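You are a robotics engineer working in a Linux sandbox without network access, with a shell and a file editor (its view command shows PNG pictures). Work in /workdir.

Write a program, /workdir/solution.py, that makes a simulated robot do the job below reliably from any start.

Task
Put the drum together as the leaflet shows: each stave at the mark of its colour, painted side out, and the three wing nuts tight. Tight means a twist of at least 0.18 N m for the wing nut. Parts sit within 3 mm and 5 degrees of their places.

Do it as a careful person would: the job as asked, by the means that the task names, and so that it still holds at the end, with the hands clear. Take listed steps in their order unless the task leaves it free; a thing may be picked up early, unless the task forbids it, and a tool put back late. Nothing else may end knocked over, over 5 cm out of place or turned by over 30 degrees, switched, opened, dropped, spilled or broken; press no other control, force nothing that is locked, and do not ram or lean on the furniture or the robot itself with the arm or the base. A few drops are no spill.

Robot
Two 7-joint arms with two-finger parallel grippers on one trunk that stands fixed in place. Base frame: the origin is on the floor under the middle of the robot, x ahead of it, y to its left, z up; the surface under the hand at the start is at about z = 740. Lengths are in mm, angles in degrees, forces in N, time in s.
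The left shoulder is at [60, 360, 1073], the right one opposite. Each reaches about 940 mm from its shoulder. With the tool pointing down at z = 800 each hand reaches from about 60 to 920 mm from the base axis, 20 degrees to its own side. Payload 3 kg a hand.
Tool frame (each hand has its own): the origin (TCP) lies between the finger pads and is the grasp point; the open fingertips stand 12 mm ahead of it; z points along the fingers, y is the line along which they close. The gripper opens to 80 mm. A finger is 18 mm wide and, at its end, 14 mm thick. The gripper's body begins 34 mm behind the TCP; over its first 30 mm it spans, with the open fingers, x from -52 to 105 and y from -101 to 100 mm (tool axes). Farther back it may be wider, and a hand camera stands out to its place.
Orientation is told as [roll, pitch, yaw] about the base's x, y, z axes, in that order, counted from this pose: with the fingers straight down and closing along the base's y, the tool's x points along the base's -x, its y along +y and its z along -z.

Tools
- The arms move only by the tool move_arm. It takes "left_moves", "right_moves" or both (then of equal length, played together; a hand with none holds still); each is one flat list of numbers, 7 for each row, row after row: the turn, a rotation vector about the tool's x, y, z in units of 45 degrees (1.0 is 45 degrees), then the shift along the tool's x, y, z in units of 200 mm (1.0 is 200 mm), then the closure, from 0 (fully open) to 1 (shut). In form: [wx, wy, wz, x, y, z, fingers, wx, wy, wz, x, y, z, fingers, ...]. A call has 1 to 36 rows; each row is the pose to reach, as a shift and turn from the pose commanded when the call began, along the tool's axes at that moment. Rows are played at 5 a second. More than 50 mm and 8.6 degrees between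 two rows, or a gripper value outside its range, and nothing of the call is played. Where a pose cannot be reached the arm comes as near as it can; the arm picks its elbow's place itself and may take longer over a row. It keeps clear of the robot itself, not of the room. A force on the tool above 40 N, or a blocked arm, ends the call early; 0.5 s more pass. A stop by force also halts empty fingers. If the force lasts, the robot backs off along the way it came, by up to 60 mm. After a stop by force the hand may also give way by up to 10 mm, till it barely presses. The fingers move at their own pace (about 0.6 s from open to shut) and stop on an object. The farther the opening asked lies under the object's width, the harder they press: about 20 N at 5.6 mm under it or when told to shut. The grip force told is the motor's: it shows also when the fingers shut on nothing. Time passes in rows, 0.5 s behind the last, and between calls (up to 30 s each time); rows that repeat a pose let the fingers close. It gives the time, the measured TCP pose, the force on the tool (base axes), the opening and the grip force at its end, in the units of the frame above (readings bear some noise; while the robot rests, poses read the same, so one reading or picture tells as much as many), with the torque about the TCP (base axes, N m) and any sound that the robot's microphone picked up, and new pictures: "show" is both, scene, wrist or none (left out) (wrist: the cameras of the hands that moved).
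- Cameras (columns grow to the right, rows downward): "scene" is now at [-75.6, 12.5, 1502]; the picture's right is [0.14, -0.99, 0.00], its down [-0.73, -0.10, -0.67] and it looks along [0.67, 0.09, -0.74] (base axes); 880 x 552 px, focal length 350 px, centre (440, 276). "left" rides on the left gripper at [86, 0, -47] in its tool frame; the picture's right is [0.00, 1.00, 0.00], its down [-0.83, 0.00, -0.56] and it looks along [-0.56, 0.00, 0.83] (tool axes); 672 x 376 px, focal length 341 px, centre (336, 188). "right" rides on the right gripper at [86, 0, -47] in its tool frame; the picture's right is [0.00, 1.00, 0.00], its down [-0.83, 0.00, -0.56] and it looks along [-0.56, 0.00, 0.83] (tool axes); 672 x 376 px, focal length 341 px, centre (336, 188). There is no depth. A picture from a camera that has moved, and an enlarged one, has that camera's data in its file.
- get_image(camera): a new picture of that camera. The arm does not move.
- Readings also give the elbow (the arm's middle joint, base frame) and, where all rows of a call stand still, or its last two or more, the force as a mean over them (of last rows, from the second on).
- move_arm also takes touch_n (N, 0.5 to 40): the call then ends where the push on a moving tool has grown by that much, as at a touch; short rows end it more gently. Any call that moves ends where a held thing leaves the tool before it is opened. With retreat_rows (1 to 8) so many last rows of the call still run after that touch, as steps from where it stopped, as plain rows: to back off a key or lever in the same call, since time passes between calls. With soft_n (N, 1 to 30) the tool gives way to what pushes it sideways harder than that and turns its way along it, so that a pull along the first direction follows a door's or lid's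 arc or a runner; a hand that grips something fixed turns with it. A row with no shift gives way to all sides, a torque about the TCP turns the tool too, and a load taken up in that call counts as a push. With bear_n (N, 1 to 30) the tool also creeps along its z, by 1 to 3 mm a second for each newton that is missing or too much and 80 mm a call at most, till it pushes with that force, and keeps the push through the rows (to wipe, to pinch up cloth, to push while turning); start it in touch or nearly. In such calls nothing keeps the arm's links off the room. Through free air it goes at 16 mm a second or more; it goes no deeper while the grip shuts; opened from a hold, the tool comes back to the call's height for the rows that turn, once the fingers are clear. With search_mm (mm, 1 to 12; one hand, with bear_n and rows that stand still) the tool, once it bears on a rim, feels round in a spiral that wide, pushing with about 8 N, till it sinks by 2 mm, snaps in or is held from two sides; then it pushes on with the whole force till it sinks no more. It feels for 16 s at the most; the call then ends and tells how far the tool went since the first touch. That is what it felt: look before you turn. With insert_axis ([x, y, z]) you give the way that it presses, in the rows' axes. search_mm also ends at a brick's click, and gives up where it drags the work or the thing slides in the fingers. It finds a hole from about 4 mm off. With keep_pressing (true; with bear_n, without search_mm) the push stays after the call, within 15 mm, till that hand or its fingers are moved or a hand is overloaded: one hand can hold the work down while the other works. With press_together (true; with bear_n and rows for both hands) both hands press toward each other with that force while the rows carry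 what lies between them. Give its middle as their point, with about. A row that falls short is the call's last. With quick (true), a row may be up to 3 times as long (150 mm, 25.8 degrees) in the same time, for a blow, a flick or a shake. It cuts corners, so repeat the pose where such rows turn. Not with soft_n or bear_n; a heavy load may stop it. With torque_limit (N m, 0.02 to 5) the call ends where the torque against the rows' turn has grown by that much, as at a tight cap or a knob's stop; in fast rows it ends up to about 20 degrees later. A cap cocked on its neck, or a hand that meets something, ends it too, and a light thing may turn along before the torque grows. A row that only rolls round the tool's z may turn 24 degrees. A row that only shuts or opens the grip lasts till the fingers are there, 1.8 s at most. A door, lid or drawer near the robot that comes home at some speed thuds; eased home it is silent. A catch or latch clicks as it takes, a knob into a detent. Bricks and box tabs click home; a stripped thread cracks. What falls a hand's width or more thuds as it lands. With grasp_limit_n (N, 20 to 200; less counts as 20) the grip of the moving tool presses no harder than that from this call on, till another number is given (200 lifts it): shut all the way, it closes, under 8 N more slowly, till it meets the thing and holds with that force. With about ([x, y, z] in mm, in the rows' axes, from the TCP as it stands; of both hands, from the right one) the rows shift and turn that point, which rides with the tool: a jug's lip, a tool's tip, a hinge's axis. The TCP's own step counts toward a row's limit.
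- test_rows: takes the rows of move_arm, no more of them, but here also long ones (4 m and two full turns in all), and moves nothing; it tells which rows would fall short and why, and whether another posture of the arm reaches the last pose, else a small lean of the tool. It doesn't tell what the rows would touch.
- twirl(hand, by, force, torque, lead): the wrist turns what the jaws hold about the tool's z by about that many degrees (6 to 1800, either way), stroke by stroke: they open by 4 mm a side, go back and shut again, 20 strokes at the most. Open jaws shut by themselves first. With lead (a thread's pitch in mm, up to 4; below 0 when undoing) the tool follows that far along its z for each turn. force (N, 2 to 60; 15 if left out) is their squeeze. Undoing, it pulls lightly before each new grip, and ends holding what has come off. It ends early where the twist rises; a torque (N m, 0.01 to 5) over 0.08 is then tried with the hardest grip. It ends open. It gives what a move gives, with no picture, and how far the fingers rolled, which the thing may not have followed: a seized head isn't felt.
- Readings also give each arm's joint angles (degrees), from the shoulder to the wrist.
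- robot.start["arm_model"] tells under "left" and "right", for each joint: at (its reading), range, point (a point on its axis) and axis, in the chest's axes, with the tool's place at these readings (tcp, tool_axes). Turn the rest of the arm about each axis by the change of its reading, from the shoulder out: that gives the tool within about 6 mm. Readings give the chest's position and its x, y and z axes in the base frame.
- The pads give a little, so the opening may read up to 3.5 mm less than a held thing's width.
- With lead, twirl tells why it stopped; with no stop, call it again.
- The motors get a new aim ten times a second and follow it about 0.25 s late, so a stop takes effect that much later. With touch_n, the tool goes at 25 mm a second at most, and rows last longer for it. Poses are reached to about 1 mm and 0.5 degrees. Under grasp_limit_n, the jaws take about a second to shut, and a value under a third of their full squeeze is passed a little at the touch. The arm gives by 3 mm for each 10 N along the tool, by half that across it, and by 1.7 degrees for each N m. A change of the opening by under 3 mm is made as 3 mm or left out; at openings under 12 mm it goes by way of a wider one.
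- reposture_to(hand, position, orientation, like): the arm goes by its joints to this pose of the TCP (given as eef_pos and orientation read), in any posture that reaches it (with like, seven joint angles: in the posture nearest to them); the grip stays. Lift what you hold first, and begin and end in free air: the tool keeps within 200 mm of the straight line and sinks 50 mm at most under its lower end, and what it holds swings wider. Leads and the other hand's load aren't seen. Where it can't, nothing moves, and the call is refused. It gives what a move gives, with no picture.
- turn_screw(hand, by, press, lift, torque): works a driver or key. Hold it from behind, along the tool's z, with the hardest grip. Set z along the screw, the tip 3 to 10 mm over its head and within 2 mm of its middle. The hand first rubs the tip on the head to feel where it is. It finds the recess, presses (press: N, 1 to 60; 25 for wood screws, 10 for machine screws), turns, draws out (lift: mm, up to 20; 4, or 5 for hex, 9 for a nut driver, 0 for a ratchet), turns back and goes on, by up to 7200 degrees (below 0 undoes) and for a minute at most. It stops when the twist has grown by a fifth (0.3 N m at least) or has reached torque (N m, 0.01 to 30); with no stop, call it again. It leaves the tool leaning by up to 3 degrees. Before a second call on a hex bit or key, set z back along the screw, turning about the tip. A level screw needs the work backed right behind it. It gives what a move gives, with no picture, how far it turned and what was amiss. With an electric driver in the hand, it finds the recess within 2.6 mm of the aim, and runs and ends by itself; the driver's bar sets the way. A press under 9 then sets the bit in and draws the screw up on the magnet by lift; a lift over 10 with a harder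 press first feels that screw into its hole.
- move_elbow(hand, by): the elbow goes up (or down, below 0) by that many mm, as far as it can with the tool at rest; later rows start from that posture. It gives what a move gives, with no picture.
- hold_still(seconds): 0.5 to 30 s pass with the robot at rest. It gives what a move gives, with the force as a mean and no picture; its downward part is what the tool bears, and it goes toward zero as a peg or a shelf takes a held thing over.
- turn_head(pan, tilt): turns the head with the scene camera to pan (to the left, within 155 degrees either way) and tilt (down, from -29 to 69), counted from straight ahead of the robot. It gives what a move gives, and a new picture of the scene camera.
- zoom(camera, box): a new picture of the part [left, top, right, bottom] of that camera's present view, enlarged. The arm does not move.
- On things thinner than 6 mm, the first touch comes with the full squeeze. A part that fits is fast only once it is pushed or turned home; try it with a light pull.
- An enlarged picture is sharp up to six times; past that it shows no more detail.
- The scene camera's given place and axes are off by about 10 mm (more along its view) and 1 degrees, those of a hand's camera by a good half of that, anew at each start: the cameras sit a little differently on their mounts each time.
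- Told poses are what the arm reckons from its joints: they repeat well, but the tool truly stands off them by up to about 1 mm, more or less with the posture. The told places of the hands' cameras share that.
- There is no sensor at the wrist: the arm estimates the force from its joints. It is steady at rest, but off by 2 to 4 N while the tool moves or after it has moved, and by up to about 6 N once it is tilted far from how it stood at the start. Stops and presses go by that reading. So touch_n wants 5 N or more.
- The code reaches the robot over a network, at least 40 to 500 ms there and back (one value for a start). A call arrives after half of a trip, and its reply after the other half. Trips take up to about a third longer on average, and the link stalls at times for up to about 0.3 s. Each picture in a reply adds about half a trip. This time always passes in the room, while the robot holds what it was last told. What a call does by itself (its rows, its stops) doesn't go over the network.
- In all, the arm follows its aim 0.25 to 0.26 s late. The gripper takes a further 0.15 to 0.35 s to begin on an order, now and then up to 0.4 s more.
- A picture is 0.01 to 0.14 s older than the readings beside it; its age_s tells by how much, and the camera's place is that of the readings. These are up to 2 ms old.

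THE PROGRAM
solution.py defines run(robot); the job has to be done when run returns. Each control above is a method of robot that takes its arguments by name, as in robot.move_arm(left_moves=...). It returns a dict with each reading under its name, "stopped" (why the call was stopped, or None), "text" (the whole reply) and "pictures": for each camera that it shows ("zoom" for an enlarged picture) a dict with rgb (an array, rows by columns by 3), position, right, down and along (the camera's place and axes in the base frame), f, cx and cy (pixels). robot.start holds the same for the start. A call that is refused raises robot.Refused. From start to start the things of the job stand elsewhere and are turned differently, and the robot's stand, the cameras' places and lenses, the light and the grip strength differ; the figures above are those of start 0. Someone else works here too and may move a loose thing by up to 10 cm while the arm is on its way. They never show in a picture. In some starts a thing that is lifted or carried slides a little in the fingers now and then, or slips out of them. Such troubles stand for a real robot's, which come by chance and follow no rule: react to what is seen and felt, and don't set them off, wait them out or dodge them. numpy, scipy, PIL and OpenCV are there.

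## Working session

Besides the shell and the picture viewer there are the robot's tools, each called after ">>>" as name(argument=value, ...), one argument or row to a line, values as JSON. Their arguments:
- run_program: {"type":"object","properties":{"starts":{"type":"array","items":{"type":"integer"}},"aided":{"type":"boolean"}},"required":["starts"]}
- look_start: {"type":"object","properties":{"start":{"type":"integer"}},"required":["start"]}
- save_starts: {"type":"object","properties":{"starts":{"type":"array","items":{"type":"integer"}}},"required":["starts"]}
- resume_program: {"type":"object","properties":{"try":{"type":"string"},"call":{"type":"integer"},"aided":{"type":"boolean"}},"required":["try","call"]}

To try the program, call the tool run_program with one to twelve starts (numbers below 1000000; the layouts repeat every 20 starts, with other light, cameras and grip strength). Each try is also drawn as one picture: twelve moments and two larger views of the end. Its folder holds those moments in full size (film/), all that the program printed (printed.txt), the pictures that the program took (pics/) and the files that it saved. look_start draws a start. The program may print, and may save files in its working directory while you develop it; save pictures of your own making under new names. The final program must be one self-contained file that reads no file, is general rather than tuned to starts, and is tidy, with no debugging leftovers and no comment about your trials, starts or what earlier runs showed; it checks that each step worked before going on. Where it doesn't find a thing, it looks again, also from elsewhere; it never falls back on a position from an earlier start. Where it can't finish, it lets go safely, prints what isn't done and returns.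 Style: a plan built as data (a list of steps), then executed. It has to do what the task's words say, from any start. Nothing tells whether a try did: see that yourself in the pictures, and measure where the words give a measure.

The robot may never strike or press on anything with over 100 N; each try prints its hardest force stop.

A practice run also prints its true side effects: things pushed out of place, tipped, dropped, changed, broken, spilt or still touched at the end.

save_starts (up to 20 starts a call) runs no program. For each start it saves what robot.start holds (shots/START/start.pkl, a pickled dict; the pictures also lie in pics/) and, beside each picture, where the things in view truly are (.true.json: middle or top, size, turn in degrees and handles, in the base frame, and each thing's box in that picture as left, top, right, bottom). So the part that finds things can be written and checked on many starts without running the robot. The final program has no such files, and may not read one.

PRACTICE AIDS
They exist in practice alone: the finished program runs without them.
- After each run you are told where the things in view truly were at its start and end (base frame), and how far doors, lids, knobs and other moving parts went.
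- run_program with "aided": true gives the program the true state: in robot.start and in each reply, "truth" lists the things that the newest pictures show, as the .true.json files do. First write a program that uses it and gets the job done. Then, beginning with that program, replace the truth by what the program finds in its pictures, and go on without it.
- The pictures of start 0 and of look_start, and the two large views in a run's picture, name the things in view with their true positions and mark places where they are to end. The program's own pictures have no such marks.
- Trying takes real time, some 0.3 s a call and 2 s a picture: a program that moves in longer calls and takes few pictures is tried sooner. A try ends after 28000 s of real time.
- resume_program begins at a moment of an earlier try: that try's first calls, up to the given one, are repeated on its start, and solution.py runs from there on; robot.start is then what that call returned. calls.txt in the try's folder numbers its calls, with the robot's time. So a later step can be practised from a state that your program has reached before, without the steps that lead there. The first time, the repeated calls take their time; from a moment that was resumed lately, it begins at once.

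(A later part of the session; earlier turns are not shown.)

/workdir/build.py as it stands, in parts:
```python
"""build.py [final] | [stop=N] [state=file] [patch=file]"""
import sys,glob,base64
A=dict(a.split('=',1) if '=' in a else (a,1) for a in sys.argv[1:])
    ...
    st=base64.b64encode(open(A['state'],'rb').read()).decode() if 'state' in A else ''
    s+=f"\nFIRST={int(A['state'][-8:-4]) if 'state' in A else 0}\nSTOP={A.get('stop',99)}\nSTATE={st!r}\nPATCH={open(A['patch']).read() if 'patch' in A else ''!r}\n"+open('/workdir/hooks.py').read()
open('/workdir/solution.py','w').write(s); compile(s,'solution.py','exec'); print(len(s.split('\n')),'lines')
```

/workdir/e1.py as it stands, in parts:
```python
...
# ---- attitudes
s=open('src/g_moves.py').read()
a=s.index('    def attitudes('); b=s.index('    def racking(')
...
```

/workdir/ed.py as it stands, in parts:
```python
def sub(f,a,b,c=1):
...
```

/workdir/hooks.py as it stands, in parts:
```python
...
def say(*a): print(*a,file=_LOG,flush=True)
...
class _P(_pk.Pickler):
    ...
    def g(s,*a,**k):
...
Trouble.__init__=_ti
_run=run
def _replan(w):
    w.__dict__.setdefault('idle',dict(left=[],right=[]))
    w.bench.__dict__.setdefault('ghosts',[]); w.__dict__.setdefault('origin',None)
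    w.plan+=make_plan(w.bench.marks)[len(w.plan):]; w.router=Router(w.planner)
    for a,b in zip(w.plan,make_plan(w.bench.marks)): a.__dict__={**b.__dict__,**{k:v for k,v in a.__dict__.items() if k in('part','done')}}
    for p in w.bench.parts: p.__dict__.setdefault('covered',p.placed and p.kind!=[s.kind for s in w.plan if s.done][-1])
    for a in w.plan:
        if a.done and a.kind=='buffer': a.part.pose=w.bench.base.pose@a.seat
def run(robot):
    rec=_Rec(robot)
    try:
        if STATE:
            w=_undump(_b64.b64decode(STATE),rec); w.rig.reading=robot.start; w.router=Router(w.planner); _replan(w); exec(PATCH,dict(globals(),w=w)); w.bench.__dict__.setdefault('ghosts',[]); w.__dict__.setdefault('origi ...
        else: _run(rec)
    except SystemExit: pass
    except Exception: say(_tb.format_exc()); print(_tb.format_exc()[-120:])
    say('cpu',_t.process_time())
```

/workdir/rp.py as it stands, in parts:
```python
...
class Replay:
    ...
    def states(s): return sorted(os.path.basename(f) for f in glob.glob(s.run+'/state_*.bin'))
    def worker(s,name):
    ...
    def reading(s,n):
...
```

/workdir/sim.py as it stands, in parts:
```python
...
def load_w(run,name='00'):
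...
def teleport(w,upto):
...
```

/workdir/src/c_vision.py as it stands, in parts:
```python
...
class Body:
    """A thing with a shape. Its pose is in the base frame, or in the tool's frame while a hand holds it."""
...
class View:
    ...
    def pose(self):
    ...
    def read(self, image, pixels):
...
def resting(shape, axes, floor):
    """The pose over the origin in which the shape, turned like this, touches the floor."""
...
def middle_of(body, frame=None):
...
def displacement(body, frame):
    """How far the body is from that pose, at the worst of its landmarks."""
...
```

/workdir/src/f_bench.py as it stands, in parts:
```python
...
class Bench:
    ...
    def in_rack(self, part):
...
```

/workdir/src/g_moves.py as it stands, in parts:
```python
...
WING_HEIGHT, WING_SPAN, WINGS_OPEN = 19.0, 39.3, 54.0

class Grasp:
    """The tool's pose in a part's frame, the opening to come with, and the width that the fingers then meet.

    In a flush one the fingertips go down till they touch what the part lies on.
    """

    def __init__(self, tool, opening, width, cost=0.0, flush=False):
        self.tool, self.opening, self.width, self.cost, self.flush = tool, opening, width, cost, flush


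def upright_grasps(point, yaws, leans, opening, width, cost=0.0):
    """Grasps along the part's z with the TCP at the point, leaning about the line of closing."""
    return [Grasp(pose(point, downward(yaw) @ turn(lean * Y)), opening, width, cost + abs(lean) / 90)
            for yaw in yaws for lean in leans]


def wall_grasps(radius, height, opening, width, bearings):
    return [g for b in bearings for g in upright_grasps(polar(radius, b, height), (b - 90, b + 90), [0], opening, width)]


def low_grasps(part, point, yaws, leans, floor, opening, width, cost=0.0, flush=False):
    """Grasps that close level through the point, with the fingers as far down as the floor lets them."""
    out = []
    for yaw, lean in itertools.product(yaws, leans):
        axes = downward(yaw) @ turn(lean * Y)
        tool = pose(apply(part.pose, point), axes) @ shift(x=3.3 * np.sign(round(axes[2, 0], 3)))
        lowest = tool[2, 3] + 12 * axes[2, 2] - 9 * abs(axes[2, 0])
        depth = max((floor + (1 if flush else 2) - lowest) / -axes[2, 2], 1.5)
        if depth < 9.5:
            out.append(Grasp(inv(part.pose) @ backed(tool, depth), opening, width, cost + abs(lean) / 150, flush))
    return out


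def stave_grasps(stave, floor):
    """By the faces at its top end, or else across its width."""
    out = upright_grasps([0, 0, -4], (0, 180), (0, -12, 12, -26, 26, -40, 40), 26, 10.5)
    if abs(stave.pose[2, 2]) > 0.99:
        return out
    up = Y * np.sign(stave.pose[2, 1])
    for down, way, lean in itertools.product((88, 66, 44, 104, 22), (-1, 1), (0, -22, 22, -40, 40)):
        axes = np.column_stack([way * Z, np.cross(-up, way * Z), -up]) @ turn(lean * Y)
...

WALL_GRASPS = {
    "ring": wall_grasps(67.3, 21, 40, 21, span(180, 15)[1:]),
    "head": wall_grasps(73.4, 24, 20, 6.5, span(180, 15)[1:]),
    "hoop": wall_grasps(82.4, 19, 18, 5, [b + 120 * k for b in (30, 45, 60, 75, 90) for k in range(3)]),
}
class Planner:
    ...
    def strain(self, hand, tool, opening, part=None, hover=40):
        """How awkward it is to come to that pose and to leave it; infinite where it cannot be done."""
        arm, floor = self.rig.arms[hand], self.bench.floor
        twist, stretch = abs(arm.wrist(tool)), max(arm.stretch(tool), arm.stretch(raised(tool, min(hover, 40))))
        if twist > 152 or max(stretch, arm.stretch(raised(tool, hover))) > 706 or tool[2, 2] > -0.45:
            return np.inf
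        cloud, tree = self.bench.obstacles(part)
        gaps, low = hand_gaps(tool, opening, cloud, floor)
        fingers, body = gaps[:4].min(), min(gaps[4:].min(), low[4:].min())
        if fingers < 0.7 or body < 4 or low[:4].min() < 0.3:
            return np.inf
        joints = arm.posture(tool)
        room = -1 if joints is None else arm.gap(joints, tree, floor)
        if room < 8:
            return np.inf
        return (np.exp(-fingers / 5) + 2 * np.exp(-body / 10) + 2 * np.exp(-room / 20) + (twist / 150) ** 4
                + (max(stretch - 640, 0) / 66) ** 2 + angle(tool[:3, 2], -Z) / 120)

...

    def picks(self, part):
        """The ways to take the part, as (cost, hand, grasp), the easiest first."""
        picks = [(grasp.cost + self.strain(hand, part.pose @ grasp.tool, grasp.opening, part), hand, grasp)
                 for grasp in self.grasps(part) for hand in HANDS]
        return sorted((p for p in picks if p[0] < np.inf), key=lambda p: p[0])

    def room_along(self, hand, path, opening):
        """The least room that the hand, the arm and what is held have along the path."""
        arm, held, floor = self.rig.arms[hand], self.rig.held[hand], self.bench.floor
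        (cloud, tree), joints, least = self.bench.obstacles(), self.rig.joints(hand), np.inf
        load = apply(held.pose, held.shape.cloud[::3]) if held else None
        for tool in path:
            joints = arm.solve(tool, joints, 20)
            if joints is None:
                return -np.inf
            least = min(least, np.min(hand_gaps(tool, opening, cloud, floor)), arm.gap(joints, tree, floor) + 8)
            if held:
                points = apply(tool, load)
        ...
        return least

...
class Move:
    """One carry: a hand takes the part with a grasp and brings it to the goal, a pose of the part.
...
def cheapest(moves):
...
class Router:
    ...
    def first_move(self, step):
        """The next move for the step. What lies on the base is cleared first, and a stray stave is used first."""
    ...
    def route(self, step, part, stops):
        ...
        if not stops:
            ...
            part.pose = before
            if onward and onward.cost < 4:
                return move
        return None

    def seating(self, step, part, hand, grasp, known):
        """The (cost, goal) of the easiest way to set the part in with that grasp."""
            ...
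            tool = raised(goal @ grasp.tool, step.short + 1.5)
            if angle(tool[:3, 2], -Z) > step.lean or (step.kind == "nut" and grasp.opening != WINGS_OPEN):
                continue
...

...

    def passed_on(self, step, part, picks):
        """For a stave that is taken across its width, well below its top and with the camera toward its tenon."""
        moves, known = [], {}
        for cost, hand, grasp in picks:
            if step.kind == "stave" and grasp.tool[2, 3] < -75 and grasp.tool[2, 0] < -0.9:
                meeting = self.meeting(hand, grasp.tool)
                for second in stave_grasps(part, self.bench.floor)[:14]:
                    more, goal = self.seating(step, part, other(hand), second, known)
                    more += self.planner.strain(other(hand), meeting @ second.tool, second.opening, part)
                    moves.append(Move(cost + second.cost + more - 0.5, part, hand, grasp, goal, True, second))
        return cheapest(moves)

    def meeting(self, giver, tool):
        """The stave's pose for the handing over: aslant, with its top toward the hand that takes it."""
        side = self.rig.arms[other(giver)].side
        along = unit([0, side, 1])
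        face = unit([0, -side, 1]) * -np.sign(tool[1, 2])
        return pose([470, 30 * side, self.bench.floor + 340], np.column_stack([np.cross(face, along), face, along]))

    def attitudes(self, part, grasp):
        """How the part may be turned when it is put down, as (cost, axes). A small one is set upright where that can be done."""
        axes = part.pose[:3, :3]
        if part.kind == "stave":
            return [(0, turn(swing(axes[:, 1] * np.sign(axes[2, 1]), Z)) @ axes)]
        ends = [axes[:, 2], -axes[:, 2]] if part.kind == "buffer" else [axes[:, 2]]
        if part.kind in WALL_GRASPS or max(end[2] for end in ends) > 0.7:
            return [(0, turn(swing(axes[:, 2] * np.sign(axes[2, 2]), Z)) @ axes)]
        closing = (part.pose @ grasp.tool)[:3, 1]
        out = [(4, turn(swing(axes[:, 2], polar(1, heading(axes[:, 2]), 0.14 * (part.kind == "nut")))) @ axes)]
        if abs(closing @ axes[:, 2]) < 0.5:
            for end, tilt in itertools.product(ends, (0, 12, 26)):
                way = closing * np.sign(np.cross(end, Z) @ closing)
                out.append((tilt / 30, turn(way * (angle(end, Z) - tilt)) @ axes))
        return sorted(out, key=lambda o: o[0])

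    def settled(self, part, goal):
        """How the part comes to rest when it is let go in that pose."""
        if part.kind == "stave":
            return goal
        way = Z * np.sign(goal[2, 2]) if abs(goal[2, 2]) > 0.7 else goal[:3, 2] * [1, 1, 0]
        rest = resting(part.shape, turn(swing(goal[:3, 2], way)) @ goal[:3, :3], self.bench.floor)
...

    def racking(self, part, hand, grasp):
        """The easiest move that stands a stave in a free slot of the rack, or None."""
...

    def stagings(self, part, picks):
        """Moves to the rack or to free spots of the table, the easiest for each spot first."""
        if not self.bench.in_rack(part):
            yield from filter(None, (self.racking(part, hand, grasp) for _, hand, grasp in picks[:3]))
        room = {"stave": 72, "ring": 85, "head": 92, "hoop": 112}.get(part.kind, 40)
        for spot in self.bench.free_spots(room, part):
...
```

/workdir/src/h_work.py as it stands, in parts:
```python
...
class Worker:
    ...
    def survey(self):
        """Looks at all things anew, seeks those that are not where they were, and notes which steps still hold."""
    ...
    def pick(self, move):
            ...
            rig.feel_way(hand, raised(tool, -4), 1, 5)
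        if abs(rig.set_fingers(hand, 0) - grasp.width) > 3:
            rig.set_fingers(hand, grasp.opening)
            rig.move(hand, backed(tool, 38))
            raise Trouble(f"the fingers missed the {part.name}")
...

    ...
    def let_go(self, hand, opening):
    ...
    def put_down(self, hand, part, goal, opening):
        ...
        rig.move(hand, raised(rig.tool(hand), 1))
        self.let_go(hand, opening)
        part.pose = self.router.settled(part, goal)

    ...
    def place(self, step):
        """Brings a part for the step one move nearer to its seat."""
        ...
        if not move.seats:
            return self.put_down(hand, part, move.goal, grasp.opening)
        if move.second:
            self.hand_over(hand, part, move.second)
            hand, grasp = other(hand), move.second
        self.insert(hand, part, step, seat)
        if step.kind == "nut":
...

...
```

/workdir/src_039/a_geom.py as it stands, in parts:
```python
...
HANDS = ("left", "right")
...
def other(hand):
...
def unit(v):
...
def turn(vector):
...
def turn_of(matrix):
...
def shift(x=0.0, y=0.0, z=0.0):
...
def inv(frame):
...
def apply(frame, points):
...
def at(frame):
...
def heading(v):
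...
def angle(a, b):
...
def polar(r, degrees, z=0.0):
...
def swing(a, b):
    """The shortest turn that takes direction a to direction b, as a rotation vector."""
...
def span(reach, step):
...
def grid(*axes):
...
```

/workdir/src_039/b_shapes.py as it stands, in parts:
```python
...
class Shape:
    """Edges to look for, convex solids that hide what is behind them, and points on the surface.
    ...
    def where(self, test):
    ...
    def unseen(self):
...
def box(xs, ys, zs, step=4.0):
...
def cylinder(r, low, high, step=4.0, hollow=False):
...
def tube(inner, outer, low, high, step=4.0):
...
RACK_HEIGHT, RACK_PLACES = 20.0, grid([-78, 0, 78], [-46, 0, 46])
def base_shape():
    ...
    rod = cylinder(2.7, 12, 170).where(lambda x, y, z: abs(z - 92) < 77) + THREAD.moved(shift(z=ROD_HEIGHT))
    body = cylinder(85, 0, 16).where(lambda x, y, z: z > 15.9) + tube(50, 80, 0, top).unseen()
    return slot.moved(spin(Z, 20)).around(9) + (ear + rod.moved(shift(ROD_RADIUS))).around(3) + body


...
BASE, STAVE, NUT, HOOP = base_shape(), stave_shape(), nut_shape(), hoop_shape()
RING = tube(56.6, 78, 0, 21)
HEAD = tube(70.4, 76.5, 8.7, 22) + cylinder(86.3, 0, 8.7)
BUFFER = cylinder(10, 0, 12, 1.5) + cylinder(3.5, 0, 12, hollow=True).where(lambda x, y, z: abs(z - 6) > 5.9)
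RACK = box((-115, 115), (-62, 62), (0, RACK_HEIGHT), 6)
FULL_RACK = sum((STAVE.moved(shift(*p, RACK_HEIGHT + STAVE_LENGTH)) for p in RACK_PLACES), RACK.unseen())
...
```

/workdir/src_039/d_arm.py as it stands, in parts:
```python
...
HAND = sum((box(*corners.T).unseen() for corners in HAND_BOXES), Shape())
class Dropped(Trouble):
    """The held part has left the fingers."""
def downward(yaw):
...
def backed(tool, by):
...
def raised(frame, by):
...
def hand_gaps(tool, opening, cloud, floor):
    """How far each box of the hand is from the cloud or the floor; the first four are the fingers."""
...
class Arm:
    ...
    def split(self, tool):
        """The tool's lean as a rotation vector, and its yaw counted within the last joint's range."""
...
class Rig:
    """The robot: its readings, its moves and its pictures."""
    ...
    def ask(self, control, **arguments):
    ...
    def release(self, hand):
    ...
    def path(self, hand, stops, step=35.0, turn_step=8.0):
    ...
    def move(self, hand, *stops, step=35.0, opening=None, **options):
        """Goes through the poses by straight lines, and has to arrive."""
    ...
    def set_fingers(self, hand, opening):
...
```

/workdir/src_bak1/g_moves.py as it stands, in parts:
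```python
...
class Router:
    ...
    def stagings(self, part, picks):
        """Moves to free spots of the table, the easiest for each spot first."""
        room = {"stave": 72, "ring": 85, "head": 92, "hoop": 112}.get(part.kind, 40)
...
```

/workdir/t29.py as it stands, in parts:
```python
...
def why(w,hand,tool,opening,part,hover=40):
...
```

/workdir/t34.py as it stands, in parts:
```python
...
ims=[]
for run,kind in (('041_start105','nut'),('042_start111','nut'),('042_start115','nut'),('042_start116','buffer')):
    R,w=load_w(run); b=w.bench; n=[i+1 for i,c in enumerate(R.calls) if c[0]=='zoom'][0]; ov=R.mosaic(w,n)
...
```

View /workdir/v/a.png

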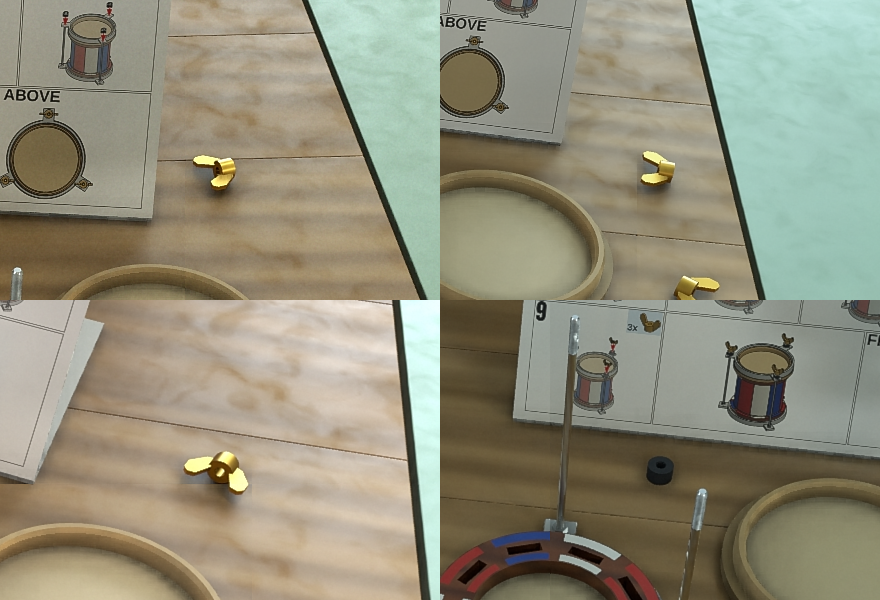

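```bash
cd /workdir && cat > t35.py <<'E'
from sim import *
from t29 import why
for upto in 0,14:
    R,w=load_w('042_start116'); b=w.bench
    part=max((p for p in b.parts if p.kind=='buffer'),key=lambda p:p.pose[0,3])
    b.parts.remove(part); b.parts.append(part); teleport(w,upto); rows=[]
    for yaw,lean,side in itertools.product(span(180,10)[1:],span(45,9),(0,-8,8,-16,16)):
        t=pose(middle_of(part)+9*Z,downward(yaw)@turn(lean*Y)@turn(side*X))
        t=raised(t,b.floor+1.5-apply(t,grid([-9,9],[-29,29],12))[:,2].min())
        for h in HANDS:
            c=w.planner.strain(h,t,28,part)
            if c<9: rows.append((c,yaw,lean,side,why(w,h,t,28,part)))
    print(upto,len(rows),{s:sum(r[3]==s for r in rows) for s in (0,-8,8,-16,16)})
    for s in 0,8,16:
        for r in sorted(r for r in rows if abs(r[3])==s)[:3]: print(*r[1:])
E
python t35.py
```

```text
0 24 {0: 0, -8: 10, 8: 0, -16: 10, 16: 4}
10.0 -9.0 -8 r lean 12 wr -59 str 666 fing 28.8 body [14. 13. 31. 34. 51. 50.] low 35 room 13 => 1.9
-20.0 0.0 -8 r lean 8 wr -90 str 681 fing 27.6 body [15. 37. 26. 28. 26. 50.] low 37 room 16 => 1.9
-10.0 0.0 -8 r lean 8 wr -80 str 685 fing 31.6 body [15. 48. 25. 40. 42. 48.] low 37 room 15 => 2.0
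10.0 -9.0 -16 r lean 18 wr -57 str 661 fing 28.8 body [ 9. 16. 31. 30. 48. 61.] low 24 room 31 => 1.5
20.0 -18.0 -16 r lean 24 wr -45 str 646 fing 23.1 body [ 9. 11. 38.  8. 33. 66.] low 21 room 23 => 1.7
20.0 -9.0 -16 r lean 18 wr -46 str 669 fing 24.9 body [ 7. 13. 28. 25. 49. 51.] low 24 room 35 => 1.8
14 6 {0: 0, -8: 1, 8: 0, -16: 5, 16: 0}
-20.0 9.0 -8 r lean 12 wr -89 str 702 fing 28.6 body [20. 25. 17. 23. 29. 41.] low 35 room 11 => 2.7
-10.0 9.0 -16 r lean 18 wr -78 str 694 fing 35.2 body [41. 43. 19. 27. 35. 48.] low 24 room 22 => 1.9
-20.0 9.0 -16 r lean 18 wr -88 str 684 fing 31.3 body [28. 33. 20. 23. 30. 48.] low 24 room 14 => 2.0
0.0 9.0 -16 r lean 18 wr -68 str 705 fing 37.6 body [32. 33. 16. 36. 43. 39.] low 24 room 28 => 2.0
```

```bash
cd /workdir && cat > t36.py <<'E'
import re,glob
for d in sorted(glob.glob('runs/0[0-4]*')):
    try: L=open(d+'/log.txt').read().split('\n')
    except: continue
    step=None; grab=0; n=0
    for i,l in enumerate(L):
        m=re.match(r'== step (\d+)',l)
        if m: step=m.group(1)
        if "'touch_n': 10" in l: grab=float(re.search(r' t (\S+)',l).group(1)); n+=1; gp=re.search(r' t \S+ (\[.*?\])',l).group(1)
        if 'left the tool' in l and l.startswith('  #'):
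            t=float(re.search(r' t (\S+)',l).group(1)); print(d[5:],'step',step,'pick',n,'t %.0f +%.1f'%(t,t-grab),gp,'->',re.search(r' t \S+ (\[.*?\])',l).group(1),re.search(r'# \d+ \w (\d+)',l).group(1),re.search(r'row (\d+)',l).group(0))
E
python t36.py | cut -c1-150; grep -h "left the tool" runs/039_start21/log.txt | cut -c150-600 | head -2
```

```text
 held thing left the tool; the commanded pose is now the measured one']Traceback (most recent call last):
  File "/workdir/t36.py", line 11, in <module>
    t=float(re.search(r' t (\S+)',l).group(1)); print(d[5:],'step',step,'pick',n,'t %.0f +%.1f'%(t,t-grab),gp,'->',re.search(r' t \S+ (\[.*?\])',l).group(1),re.search(r'# \d+ \w (\d+)',l).group(1),re.search(r'row (\d+)',l).group(0))
                                                                                                           ^^
NameError: name 'gp' is not defined
```

```bash
cd /workdir && sed -i 's/step=None; grab=0; n=0/step=None; grab=0; n=0; gp=""/' t36.py && python t36.py | cut -c1-150
```

```text
021_start0 step 4 pick 0 t 217 +216.6  -> [673.7, 117.7, 1035.7] 19 row 11
030_start1 step None pick 0 t 1598 +1597.8  -> [682.1, 49.8, 951.9] 4 row 4
031_start0 step 5 pick 0 t 300 +299.7  -> [751.5, 170.9, 1076.1] 26 row 19
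031_start10 step 0 pick 0 t 77 +76.7  -> [716.3, 449.9, 899.8] 5 row 5
031_start7 step 1 pick 0 t 125 +124.7  -> [620.8, 74.7, 1034.3] 17 row 12
035_start1 step None pick 0 t 1445 +1445.4  -> [536.0, 144.3, 950.3] 4 row 4
038_start7 step 1 pick 1 t 214 +17.9 [788.5, 282.9, 898.0] -> [557.7, 4.9, 899.3] 3 row 3
039_start21 step 2 pick 3 t 192 +1.7 [677.2, 225.9, 899.5] -> [676.6, 226.4, 991.3] 25 row 4
039_start26 step 1 pick 2 t 122 +4.2 [707.6, 393.0, 898.8] -> [511.3, 155.2, 1036.4] 18 row 18
```

```bash
cd /workdir && cat > e4.py <<'E'
from ed import sub
s=open('src/g_moves.py').read()
a=s.index('class Grasp:'); b=s.index('WALL_GRASPS = {')
s=s[:a]+'''class Grasp:
    """The tool's pose in a part's frame, the opening to come with, and the width that the fingers then meet.

    In a flush one the fingertips go down till they touch what the part lies on. A rough one
    does not square the part, and serves only to fetch it to a better place.
    """

    def __init__(self, tool, opening, width, cost=0.0, flush=False, rough=False):
        self.tool, self.opening, self.width, self.cost = tool, opening, width, cost + rough
        self.flush, self.rough = flush, rough


def upright_grasps(point, yaws, leans, opening, width):
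    """Grasps along the part's z with the TCP at the point, leaning about the line of closing."""
    return [Grasp(pose(point, downward(yaw) @ turn(lean * Y)), opening, width, abs(lean) / 90) for yaw in yaws for lean in leans]


def wall_grasps(radius, height, opening, width, bearings):
    return [g for b in bearings for g in upright_grasps(polar(radius, b, height), (b - 90, b + 90), [0], opening, width)]


def closing(ways, leans, tilts=(0,)):
    """Tool axes that come from above and close along those directions, with leans about that line and tilts of it."""
    square = [turn(swing(way * [1, 1, 0], way)) @ downward(heading(way) + side) for way in np.reshape(ways, (-1, 3)) for side in (-90, 90)]
    return [axes @ turn(lean * Y) @ turn(tilt * X) for axes in square for lean in leans for tilt in tilts]


def low_grasps(part, point, attitudes, floor, opening, width, cost=0.0, flush=False, rough=False, least=1.5):
    """Grasps with the fingers as far past the point as the floor lets them go, but the TCP short of it by least."""
    out = []
    for axes in (axes for axes in attitudes if axes[2, 2] < -0.45):
        tool = pose(apply(part.pose, point), axes) @ shift(x=3.3 * np.sign(round(axes[2, 0], 3)))
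        lowest = tool[2, 3] + 12 * axes[2, 2] - 9 * abs(axes[2, 0]) - (opening / 2 + 14) * abs(axes[2, 1])
        depth = max((floor + (1 if flush else 2) - lowest) / -axes[2, 2], least)
        if depth < 9.5:
            out.append(Grasp(inv(part.pose) @ backed(tool, depth), opening, width, cost + angle(axes[:, 2], -Z) / 150,
                             flush and depth > least, rough))
    return out


TOP_GRASPS = upright_grasps([0, 0, -4], (0, 180), (0, -12, 12, -26, 26, -40, 40), 26, 10.5)


def stave_grasps(stave, floor):
    """By the faces at its top end; else across its width, squarely or askew; else by the faces elsewhere."""
    across, face = stave.pose[:3, 0], stave.pose[:3, 1]
    across, leans, out = across * [1, 1, abs(across[2]) > 0.14], (0, -20, 20, -38, 38), []
    for down in 90, 70, 110, 48, 26:
        point, cost = [0, 2.5, -down], abs(down - 80) / 100
        out += low_grasps(stave, point, closing(across, leans), floor - 1, 62, 46, cost, True)
        out += low_grasps(stave, point, closing(across, leans), floor, 56, 46, cost + 1, least=8)
        out += low_grasps(stave, point, closing(turn(np.outer([-32, -17, 17, 32], Z)) @ across, leans[:3]), floor - 1, 80, 53, cost, True, True)
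        for x in -17, 17:
            out += low_grasps(stave, [x, 0, -down], closing(face, leans), floor, 26, 10.5, cost, rough=True)
    for y, down in itertools.product((1.4, -3, 6), (6, 114)):
        out += low_grasps(stave, [0, y, -down], closing(across, leans), floor, 58, 46, rough=True)
    out += low_grasps(stave, [0, 0, -128], closing(face, leans), floor, 24, 7, rough=True, least=4)
    return TOP_GRASPS + [g for g in out if hand_gaps(g.tool, g.opening, STAVE.cloud, 0)[0][4:].min() > 4]


def nut_grasps(nut, floor):
    """By the tips of its wings; roughly also by its barrel, or aslant."""
    leans = (0, -9, 9, -24, 24, -35, 35, -45, 45)
    if abs(nut.pose[2, 2]) > 0.7:
        wings = heading(nut.pose[:, 1])
        return low_grasps(nut, 17.5 * Z, closing(polar(1, wings), leans), floor, WINGS_OPEN, WING_SPAN) \\
            + low_grasps(nut, 17.5 * Z, closing(polar(1, wings), leans, (-12, 12)), floor, WINGS_OPEN, WING_SPAN, rough=True) \\
            + low_grasps(nut, 8 * Z, closing(polar(1, wings + np.array([60, 90, 120])), leans), floor, 44, 18, rough=True)
    wings, roll = heading(nut.pose[:, 2]) + 90, abs(nut.pose[2, 1])
    out = low_grasps(nut, 17.5 * Z, closing(polar(1, wings), leans[:3] if roll > 0.12 else leans), floor, WINGS_OPEN, WING_SPAN - 3 * roll, 0, True)
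    out += low_grasps(nut, 10 * Z, closing(polar(1, wings + 90), leans), floor, 42, 20, 0.3, True, True)
    for side in -1, 1:
        aslant = nut.pose[:3, :3] @ [0, 0.77 * side, -0.63] * [1, 1, 0]
        out += low_grasps(nut, [0, -3.4 * side, 13], closing(aslant, leans), floor, 50, 35, 0, True, True)
    return out


def buffer_grasps(buffer, floor):
    """Across its axis; roughly also with the hand tilted, or by its ends."""
    leans, point = (0, -12, 12, -26, 26, -45, 45), 6 * Z + 3 * buffer.pose[2, :3]
    if abs(buffer.pose[2, 2]) > 0.7:
        return low_grasps(buffer, 6 * Z, closing(polar(1, np.arange(0, 180, 30)), leans), floor, 34, 19) \\
            + low_grasps(buffer, point, closing(polar(1, np.arange(0, 180, 10)), span(36, 9), (0, -9, 9)), floor, 28, 19, 0, True, True)
    ends = heading(buffer.pose[:, 2])
    return low_grasps(buffer, 6 * Z, closing(polar(1, ends + 90), leans), floor, 36, 19) \\
        + low_grasps(buffer, point, closing(polar(1, ends + span(40, 20)), leans, (0, -12, 12)), floor, 36, 14, rough=True)


'''+s[b:]
a=s.index('    def picks('); b=s.index('    def room_along(')
s=s[:a]+'''    def picks(self, part):
        """The ways to take the part, as (cost, hand, grasp), the easiest first. Awkward grasps count only where the others are hard."""
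        picks, grasps = [], self.grasps(part)
        for awkward in False, True:
            if not any(cost < 2 for cost, _, _ in picks):
                picks += [(grasp.cost + self.strain(hand, part.pose @ grasp.tool, grasp.opening, part), hand, grasp)
                          for grasp in grasps if (grasp.cost >= 1) == awkward for hand in HANDS]
        return sorted((p for p in picks if p[0] < np.inf), key=lambda p: p[0])

'''+s[b:]
a=s.index('    def passed_on('); b=s.index('    def racking(')
s=s[:a]+'''    def passed_on(self, step, part, picks):
        """For a stave that is taken across its width, well below its top: the other hand takes it over by the top."""
        best, known = None, {}
        for cost, hand, grasp in picks:
            if best and cost > best.cost - 1:
                break
            if step.kind == "stave" and grasp.width > 40 and grasp.tool[2, 3] < -60 and not grasp.rough:
                meeting, giver = self.meeting(hand, grasp.tool), apply(grasp.tool, HAND.cloud)
                cost += self.planner.strain(hand, meeting @ grasp.tool, grasp.opening, part, 0)
                for second in TOP_GRASPS:
                    room = hand_gaps(second.tool, second.opening, giver, 0)[0].min()
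                    if cost < np.inf and room > 25 and second.cost < 0.3:
                        more, goal = self.seating(step, part, other(hand), second, known)
                        more += self.planner.strain(other(hand), meeting @ second.tool, second.opening, part, 0) + 15 / room
                        best = cheapest([best, Move(cost + second.cost + more - 1.2, part, hand, grasp, goal, True, second)])
        return best

    def meeting(self, giver, tool):
        """The stave's pose for the handing over, in which the two hands lean alike, each to its own side."""
        side = self.rig.arms[giver].side
        down, apart = unit(tool[:3, 2] - Z), unit(tool[:3, 2] + Z)
        axes = Rotation.align_vectors([-Z, -side * Y], [down, apart])[0].as_matrix()
        return pose([470, -30 * side, self.bench.floor + 340], axes)

    def attitudes(self, part, grasp):
        """How the part may be turned when it is put down, as (cost, axes), the best first.

        A stave is laid flat, or so nearly that it sinks the rest of the way. A small part is set upright if it can be.
        """
        axes, line = part.pose[:3, :3], (part.pose @ grasp.tool)[:3, 1]
        if part.kind == "stave":
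            axes = turn(swing(line, line * [1, 1, 0])) @ axes
            axes, way = turn(swing(axes[:, 2], axes[:, 2] * [1, 1, 0])) @ axes, unit(line * [1, 1, 0])
            return [(abs(slope) / 25, turn(way * (slope + over)) @ axes) for slope in (0, -20, 20, -38, 38) for over in (0, 180)]
        ends = [axes[:, 2], -axes[:, 2]] if part.kind == "buffer" else [axes[:, 2]]
        if part.kind in WALL_GRASPS or max(end[2] for end in ends) > 0.7:
            return [(0, turn(swing(axes[:, 2] * np.sign(axes[2, 2]), Z)) @ axes)]
        if grasp.rough:
            return [(0, axes)]
        out = [(4, turn(swing(axes[:, 2], polar(1, heading(axes[:, 2]), 0.14 * (part.kind == "nut")))) @ axes)]
        for end, tilt in itertools.product(ends, (0, 12, 26)):
            way = line * np.sign(np.cross(end, Z) @ line)
            out.append((tilt / 30, turn(way * (angle(end, Z) - tilt)) @ axes))
        return sorted(out, key=lambda o: o[0])

    def settled(self, part, goal):
        """How the part comes to rest when it is let go in that pose."""
        axes = goal[:3, :3]
        if self.bench.in_rack(Body(part.kind, part.shape, goal)):
            return goal
        upright = abs(axes[2, 2]) > 0.7 and part.kind != "stave"
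        axes = turn(swing(axes[:, 2], Z * np.sign(axes[2, 2]) if upright else axes[:, 2] * [1, 1, 0])) @ axes
        if part.kind == "stave":
            axes = turn(swing(axes[:, 1], Z if axes[2, 1] > -0.1 else -Z)) @ axes
        return pose(middle_of(part, goal) * [1, 1, 0]) @ resting(part.shape, axes, self.bench.floor)

'''+s[b:]
open('src/g_moves.py','w').write(s)
sub('g_','''            if angle(tool[:3, 2], -Z) > step.lean or (step.kind == "nut" and grasp.opening != WINGS_OPEN):''','''            if angle(tool[:3, 2], -Z) > step.lean or grasp.rough:''')
sub('g_','''        gaps, low = hand_gaps(tool, opening, cloud, floor)
        fingers, body = gaps[:4].min(), min(gaps[4:].min(), low[4:].min())
        if fingers < 0.7 or body < 4 or low[:4].min() < 0.3:
            return np.inf
''','''        gaps, low = hand_gaps(tool, opening, cloud, floor)
        fingers, body = gaps[:4].min(), min(gaps[4:].min(), low[4:].min())
        if fingers < 0.7 or body < 4 or low[:4].min() < -0.1 or hand_gaps(backed(tool, 38), opening, cloud, floor)[0].min() < 2:
            return np.inf
''')
sub('g_','''        if not self.bench.in_rack(part):
            yield from filter(None, (self.racking(part, hand, grasp) for _, hand, grasp in picks[:3]))
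''','')
sub('g_','"""Moves to the rack or to free spots of the table,','"""Moves to free spots of the table,')
sub('g_','''            if onward and onward.cost < 4:
                return move''','''            if onward and (onward.cost < 4 or stops > 1):
                return move''')
sub('h_','''        if abs(rig.set_fingers(hand, 0) - grasp.width) > 3:
            rig.set_fingers(hand, grasp.opening)
            rig.move(hand, backed(tool, 38))''','''        if abs(rig.set_fingers(hand, 0) - grasp.width) > (0.35 * grasp.width if grasp.rough else 3):
            rig.set_fingers(hand, grasp.opening)
            rig.move(hand, backed(tool, 38))''')
sub('h_','''            return self.put_down(hand, part, move.goal, grasp.opening)
''','''            self.put_down(hand, part, move.goal, grasp.opening)
            if part.kind == "stave" and (grasp.rough or displacement(part, move.goal) > 5):
                self.survey()
            return
''')
sub('h_','''        self.let_go(hand, opening)
        part.pose = self.router.settled(part, goal)''','''        self.let_go(hand, opening)
        part.pose = self.router.settled(part, goal)''')
sub('b_','''    body = cylinder(85, 0, 16).where(lambda x, y, z: z > 15.9) + tube(50, 80, 0, top).unseen()
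''','''    body = cylinder(85, 0, 16).where(lambda x, y, z: z > 15.9) + tube(50, 80, 0, top).unseen()
    body += Shape(cloud=polar(65, span(180, 8), top))
''')
sub('b_','''HEAD = tube(70.4, 76.5, 8.7, 22) + cylinder(86.3, 0, 8.7)''','''HEAD = tube(70.4, 76.5, 8.7, 22) + cylinder(86.3, 0, 8.7) + Shape(cloud=grid(span(48, 12), span(48, 12), 8.7))''')
sub('b_','''RACK = box((-115, 115), (-62, 62), (0, RACK_HEIGHT), 6)''','''RACK = box((-115, 115), (-62, 62), (0, RACK_HEIGHT), 6) + Shape(cloud=grid(span(108, 12), span(48, 12), RACK_HEIGHT))''')
# fault injection
sub('hooks.py',"_run=run\n",'''_run=run
if globals().get('DROPS'):
    _play=Rig.play; _rng=None; _left={}; _count=[0]
    def _play2(s,hand,path,opening=None,**o):
        global _rng
        if _rng is None: _rng=np.random.default_rng(int(s.reading['clock']*977+s.robot.start['left_eef_pos'][0]*31+DROPS))
        part=s.held[hand]
        if part and part.kind in DROPKIND and len(path)>2 and opening is None:
            if part not in _left: _left[part]=int(_rng.integers(2,50)) if _rng.random()<DROPP else 1e9
            if _left[part]<len(path):
                k=int(_left[part]); _left[part]=1e9; aim=s.tool(hand); o.pop('touch_n',0)
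                rows=[float(v) for i,f in enumerate(path[:k+2][:36]) for v in (*turn_of(inv(aim)@f)/45,*at(inv(aim)@f)/200,1.0 if i<min(k,34) else 1-(s.grip[hand]+8)/80)]
                s.ask('move_arm',**{hand+'_moves':rows}); s.closure[hand]=rows[-1]; s.release(hand).known=False
                say('INJECT',at(s.tool(hand))); raise Dropped('injected drop')
            _left[part]-=len(path)
        return _play(s,hand,path,opening,**o)
    Rig.play=_play2
''')
sub('build.py','''\\nSTOP={A.get('stop',99)}''','''\\nDROPS={A.get('drops',0)}\\nDROPP={A.get('p',1)}\\nDROPKIND={A.get('kinds','stave').split(',')}\\nSTOP={A.get('stop',99)}''')
E
python e4.py; cat > t37.py <<'E'
from sim import *
def show(w,m):
    return (m.part.name,round(m.cost,1),m.hand,'grasp',at(m.grasp.tool).round(),m.grasp.tool[:3,2].round(1),'rough' if m.grasp.rough else '','PASS' if m.second else 'seat' if m.seats else ('stage',at(m.goal).round().tolist(),round(m.goal[2,2],2)))
def chain(w):
    s=next(s for s in w.plan if not s.done)
    for k in range(4):
        t=time.process_time()
        try: m=w.router.first_move(s)
        except Trouble as e: print('   X',e,round(time.process_time()-t)); return
        print('  ',*show(w,m),round(time.process_time()-t))
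        if m.seats: return
        m.part.pose=w.router.settled(m.part,m.goal)
if __name__=='__main__':
    for run,kind in (('041_start105','nut'),('042_start111','nut'),('042_start115','nut'),('042_start116','buffer')):
        R,w=load_w(run); b=w.bench
        part=max((p for p in b.parts if p.kind==kind),key=lambda p:p.pose[0,3]); b.parts.remove(part); b.parts.append(part); teleport(w,17 if kind=='nut' else 14)
        print(run); chain(w)
    for run in '039_start21','039_start26','038_start7':
        R=Replay(run); st=[x for x in R.states() if x[6:8]!='99'][-1]; w=R.worker(st[6:-4]); print(run,st,[six(p.pose).round() for p in w.bench.parts if p.kind=='stave' and not p.placed and not w.bench.in_rack(p)]); chain(w)
E
python t37.py
```

```text
041_start105
   nut 5.7 right grasp [-8.  3. 10.] [ 0.7 -0.7  0. ] rough ('stage', [451.0, 82.0, 749.0], -0.02) 18
   nut 3.9 left grasp [-6.  0. 15.] [ 1.  -0.  -0.2]  ('stage', [453.0, 87.0, 744.0], 0.9) 3
   nut 0.8 left grasp [ 0.  0. 19.] [ 0. -0. -1.]  seat 1
042_start111
   nut 3.0 right grasp [-7. -0. 10.] [ 0.9 -0.4  0. ] rough ('stage', [509.0, -79.0, 748.0], -0.01) 21
   nut 3.7 left grasp [-6. -0. 15.] [ 1.   0.  -0.2]  ('stage', [509.0, 176.0, 743.0], 0.9) 7
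   nut 0.9 left grasp [ 0.  0. 19.] [ 0.  0. -1.]  seat 1
042_start115
   nut 3.3 right grasp [-7. -4. 13.] [ 0.9 -0.3 -0.3] rough ('stage', [464.0, -17.0, 748.0], -0.02) 7
   nut 2.2 right grasp [-7.  0. 17.] [ 0.9 -0.  -0.4]  ('stage', [456.0, -23.0, 743.0], 0.9) 2
   nut 0.6 right grasp [ 0.  0. 19.] [ 0. -0. -1.]  seat 1
042_start116
   buffer 3.9 right grasp [-0.  2. 19.] [ 0.2  0.1 -1. ] rough ('stage', [415.0, -85.0, 740.0], 1.0) 7
   buffer 0.7 right grasp [ 0.  0. 14.] [ 0. -0. -1.]  seat 2
039_start21 state_02_0150.bin [array([717., 225., 880.,  15.,  14.,  87.])]
   red stave 3.4 left grasp [ -0.   3. -25.] [ 0.  -0.3 -0.9]  seat 0
039_start26 state_02_0161.bin [array([ 391.,    5.,  745.,  -34., -110.,  111.])]
   red stave 2.7 right grasp [  -0.   -6. -110.] [0.1 1.  0. ] rough ('stage', [493.0, 120.0, 745.0], 0.0) 6
   red stave 1.6 right grasp [  0.  -7. -90.] [0. 1. 0.]  PASS 0
038_start7 state_02_0107.bin [array([551., 166., 745., -80., -50.,  53.])]
   red stave 3.4 left grasp [ -0. -10.  -7.] [ 0.   0.9 -0.3] rough ('stage', [503.0, 347.0, 787.0], 0.34) 7
   red stave 2.7 right grasp [   0.   -6. -110.] [ 0.  1. -0.]  PASS 0
```

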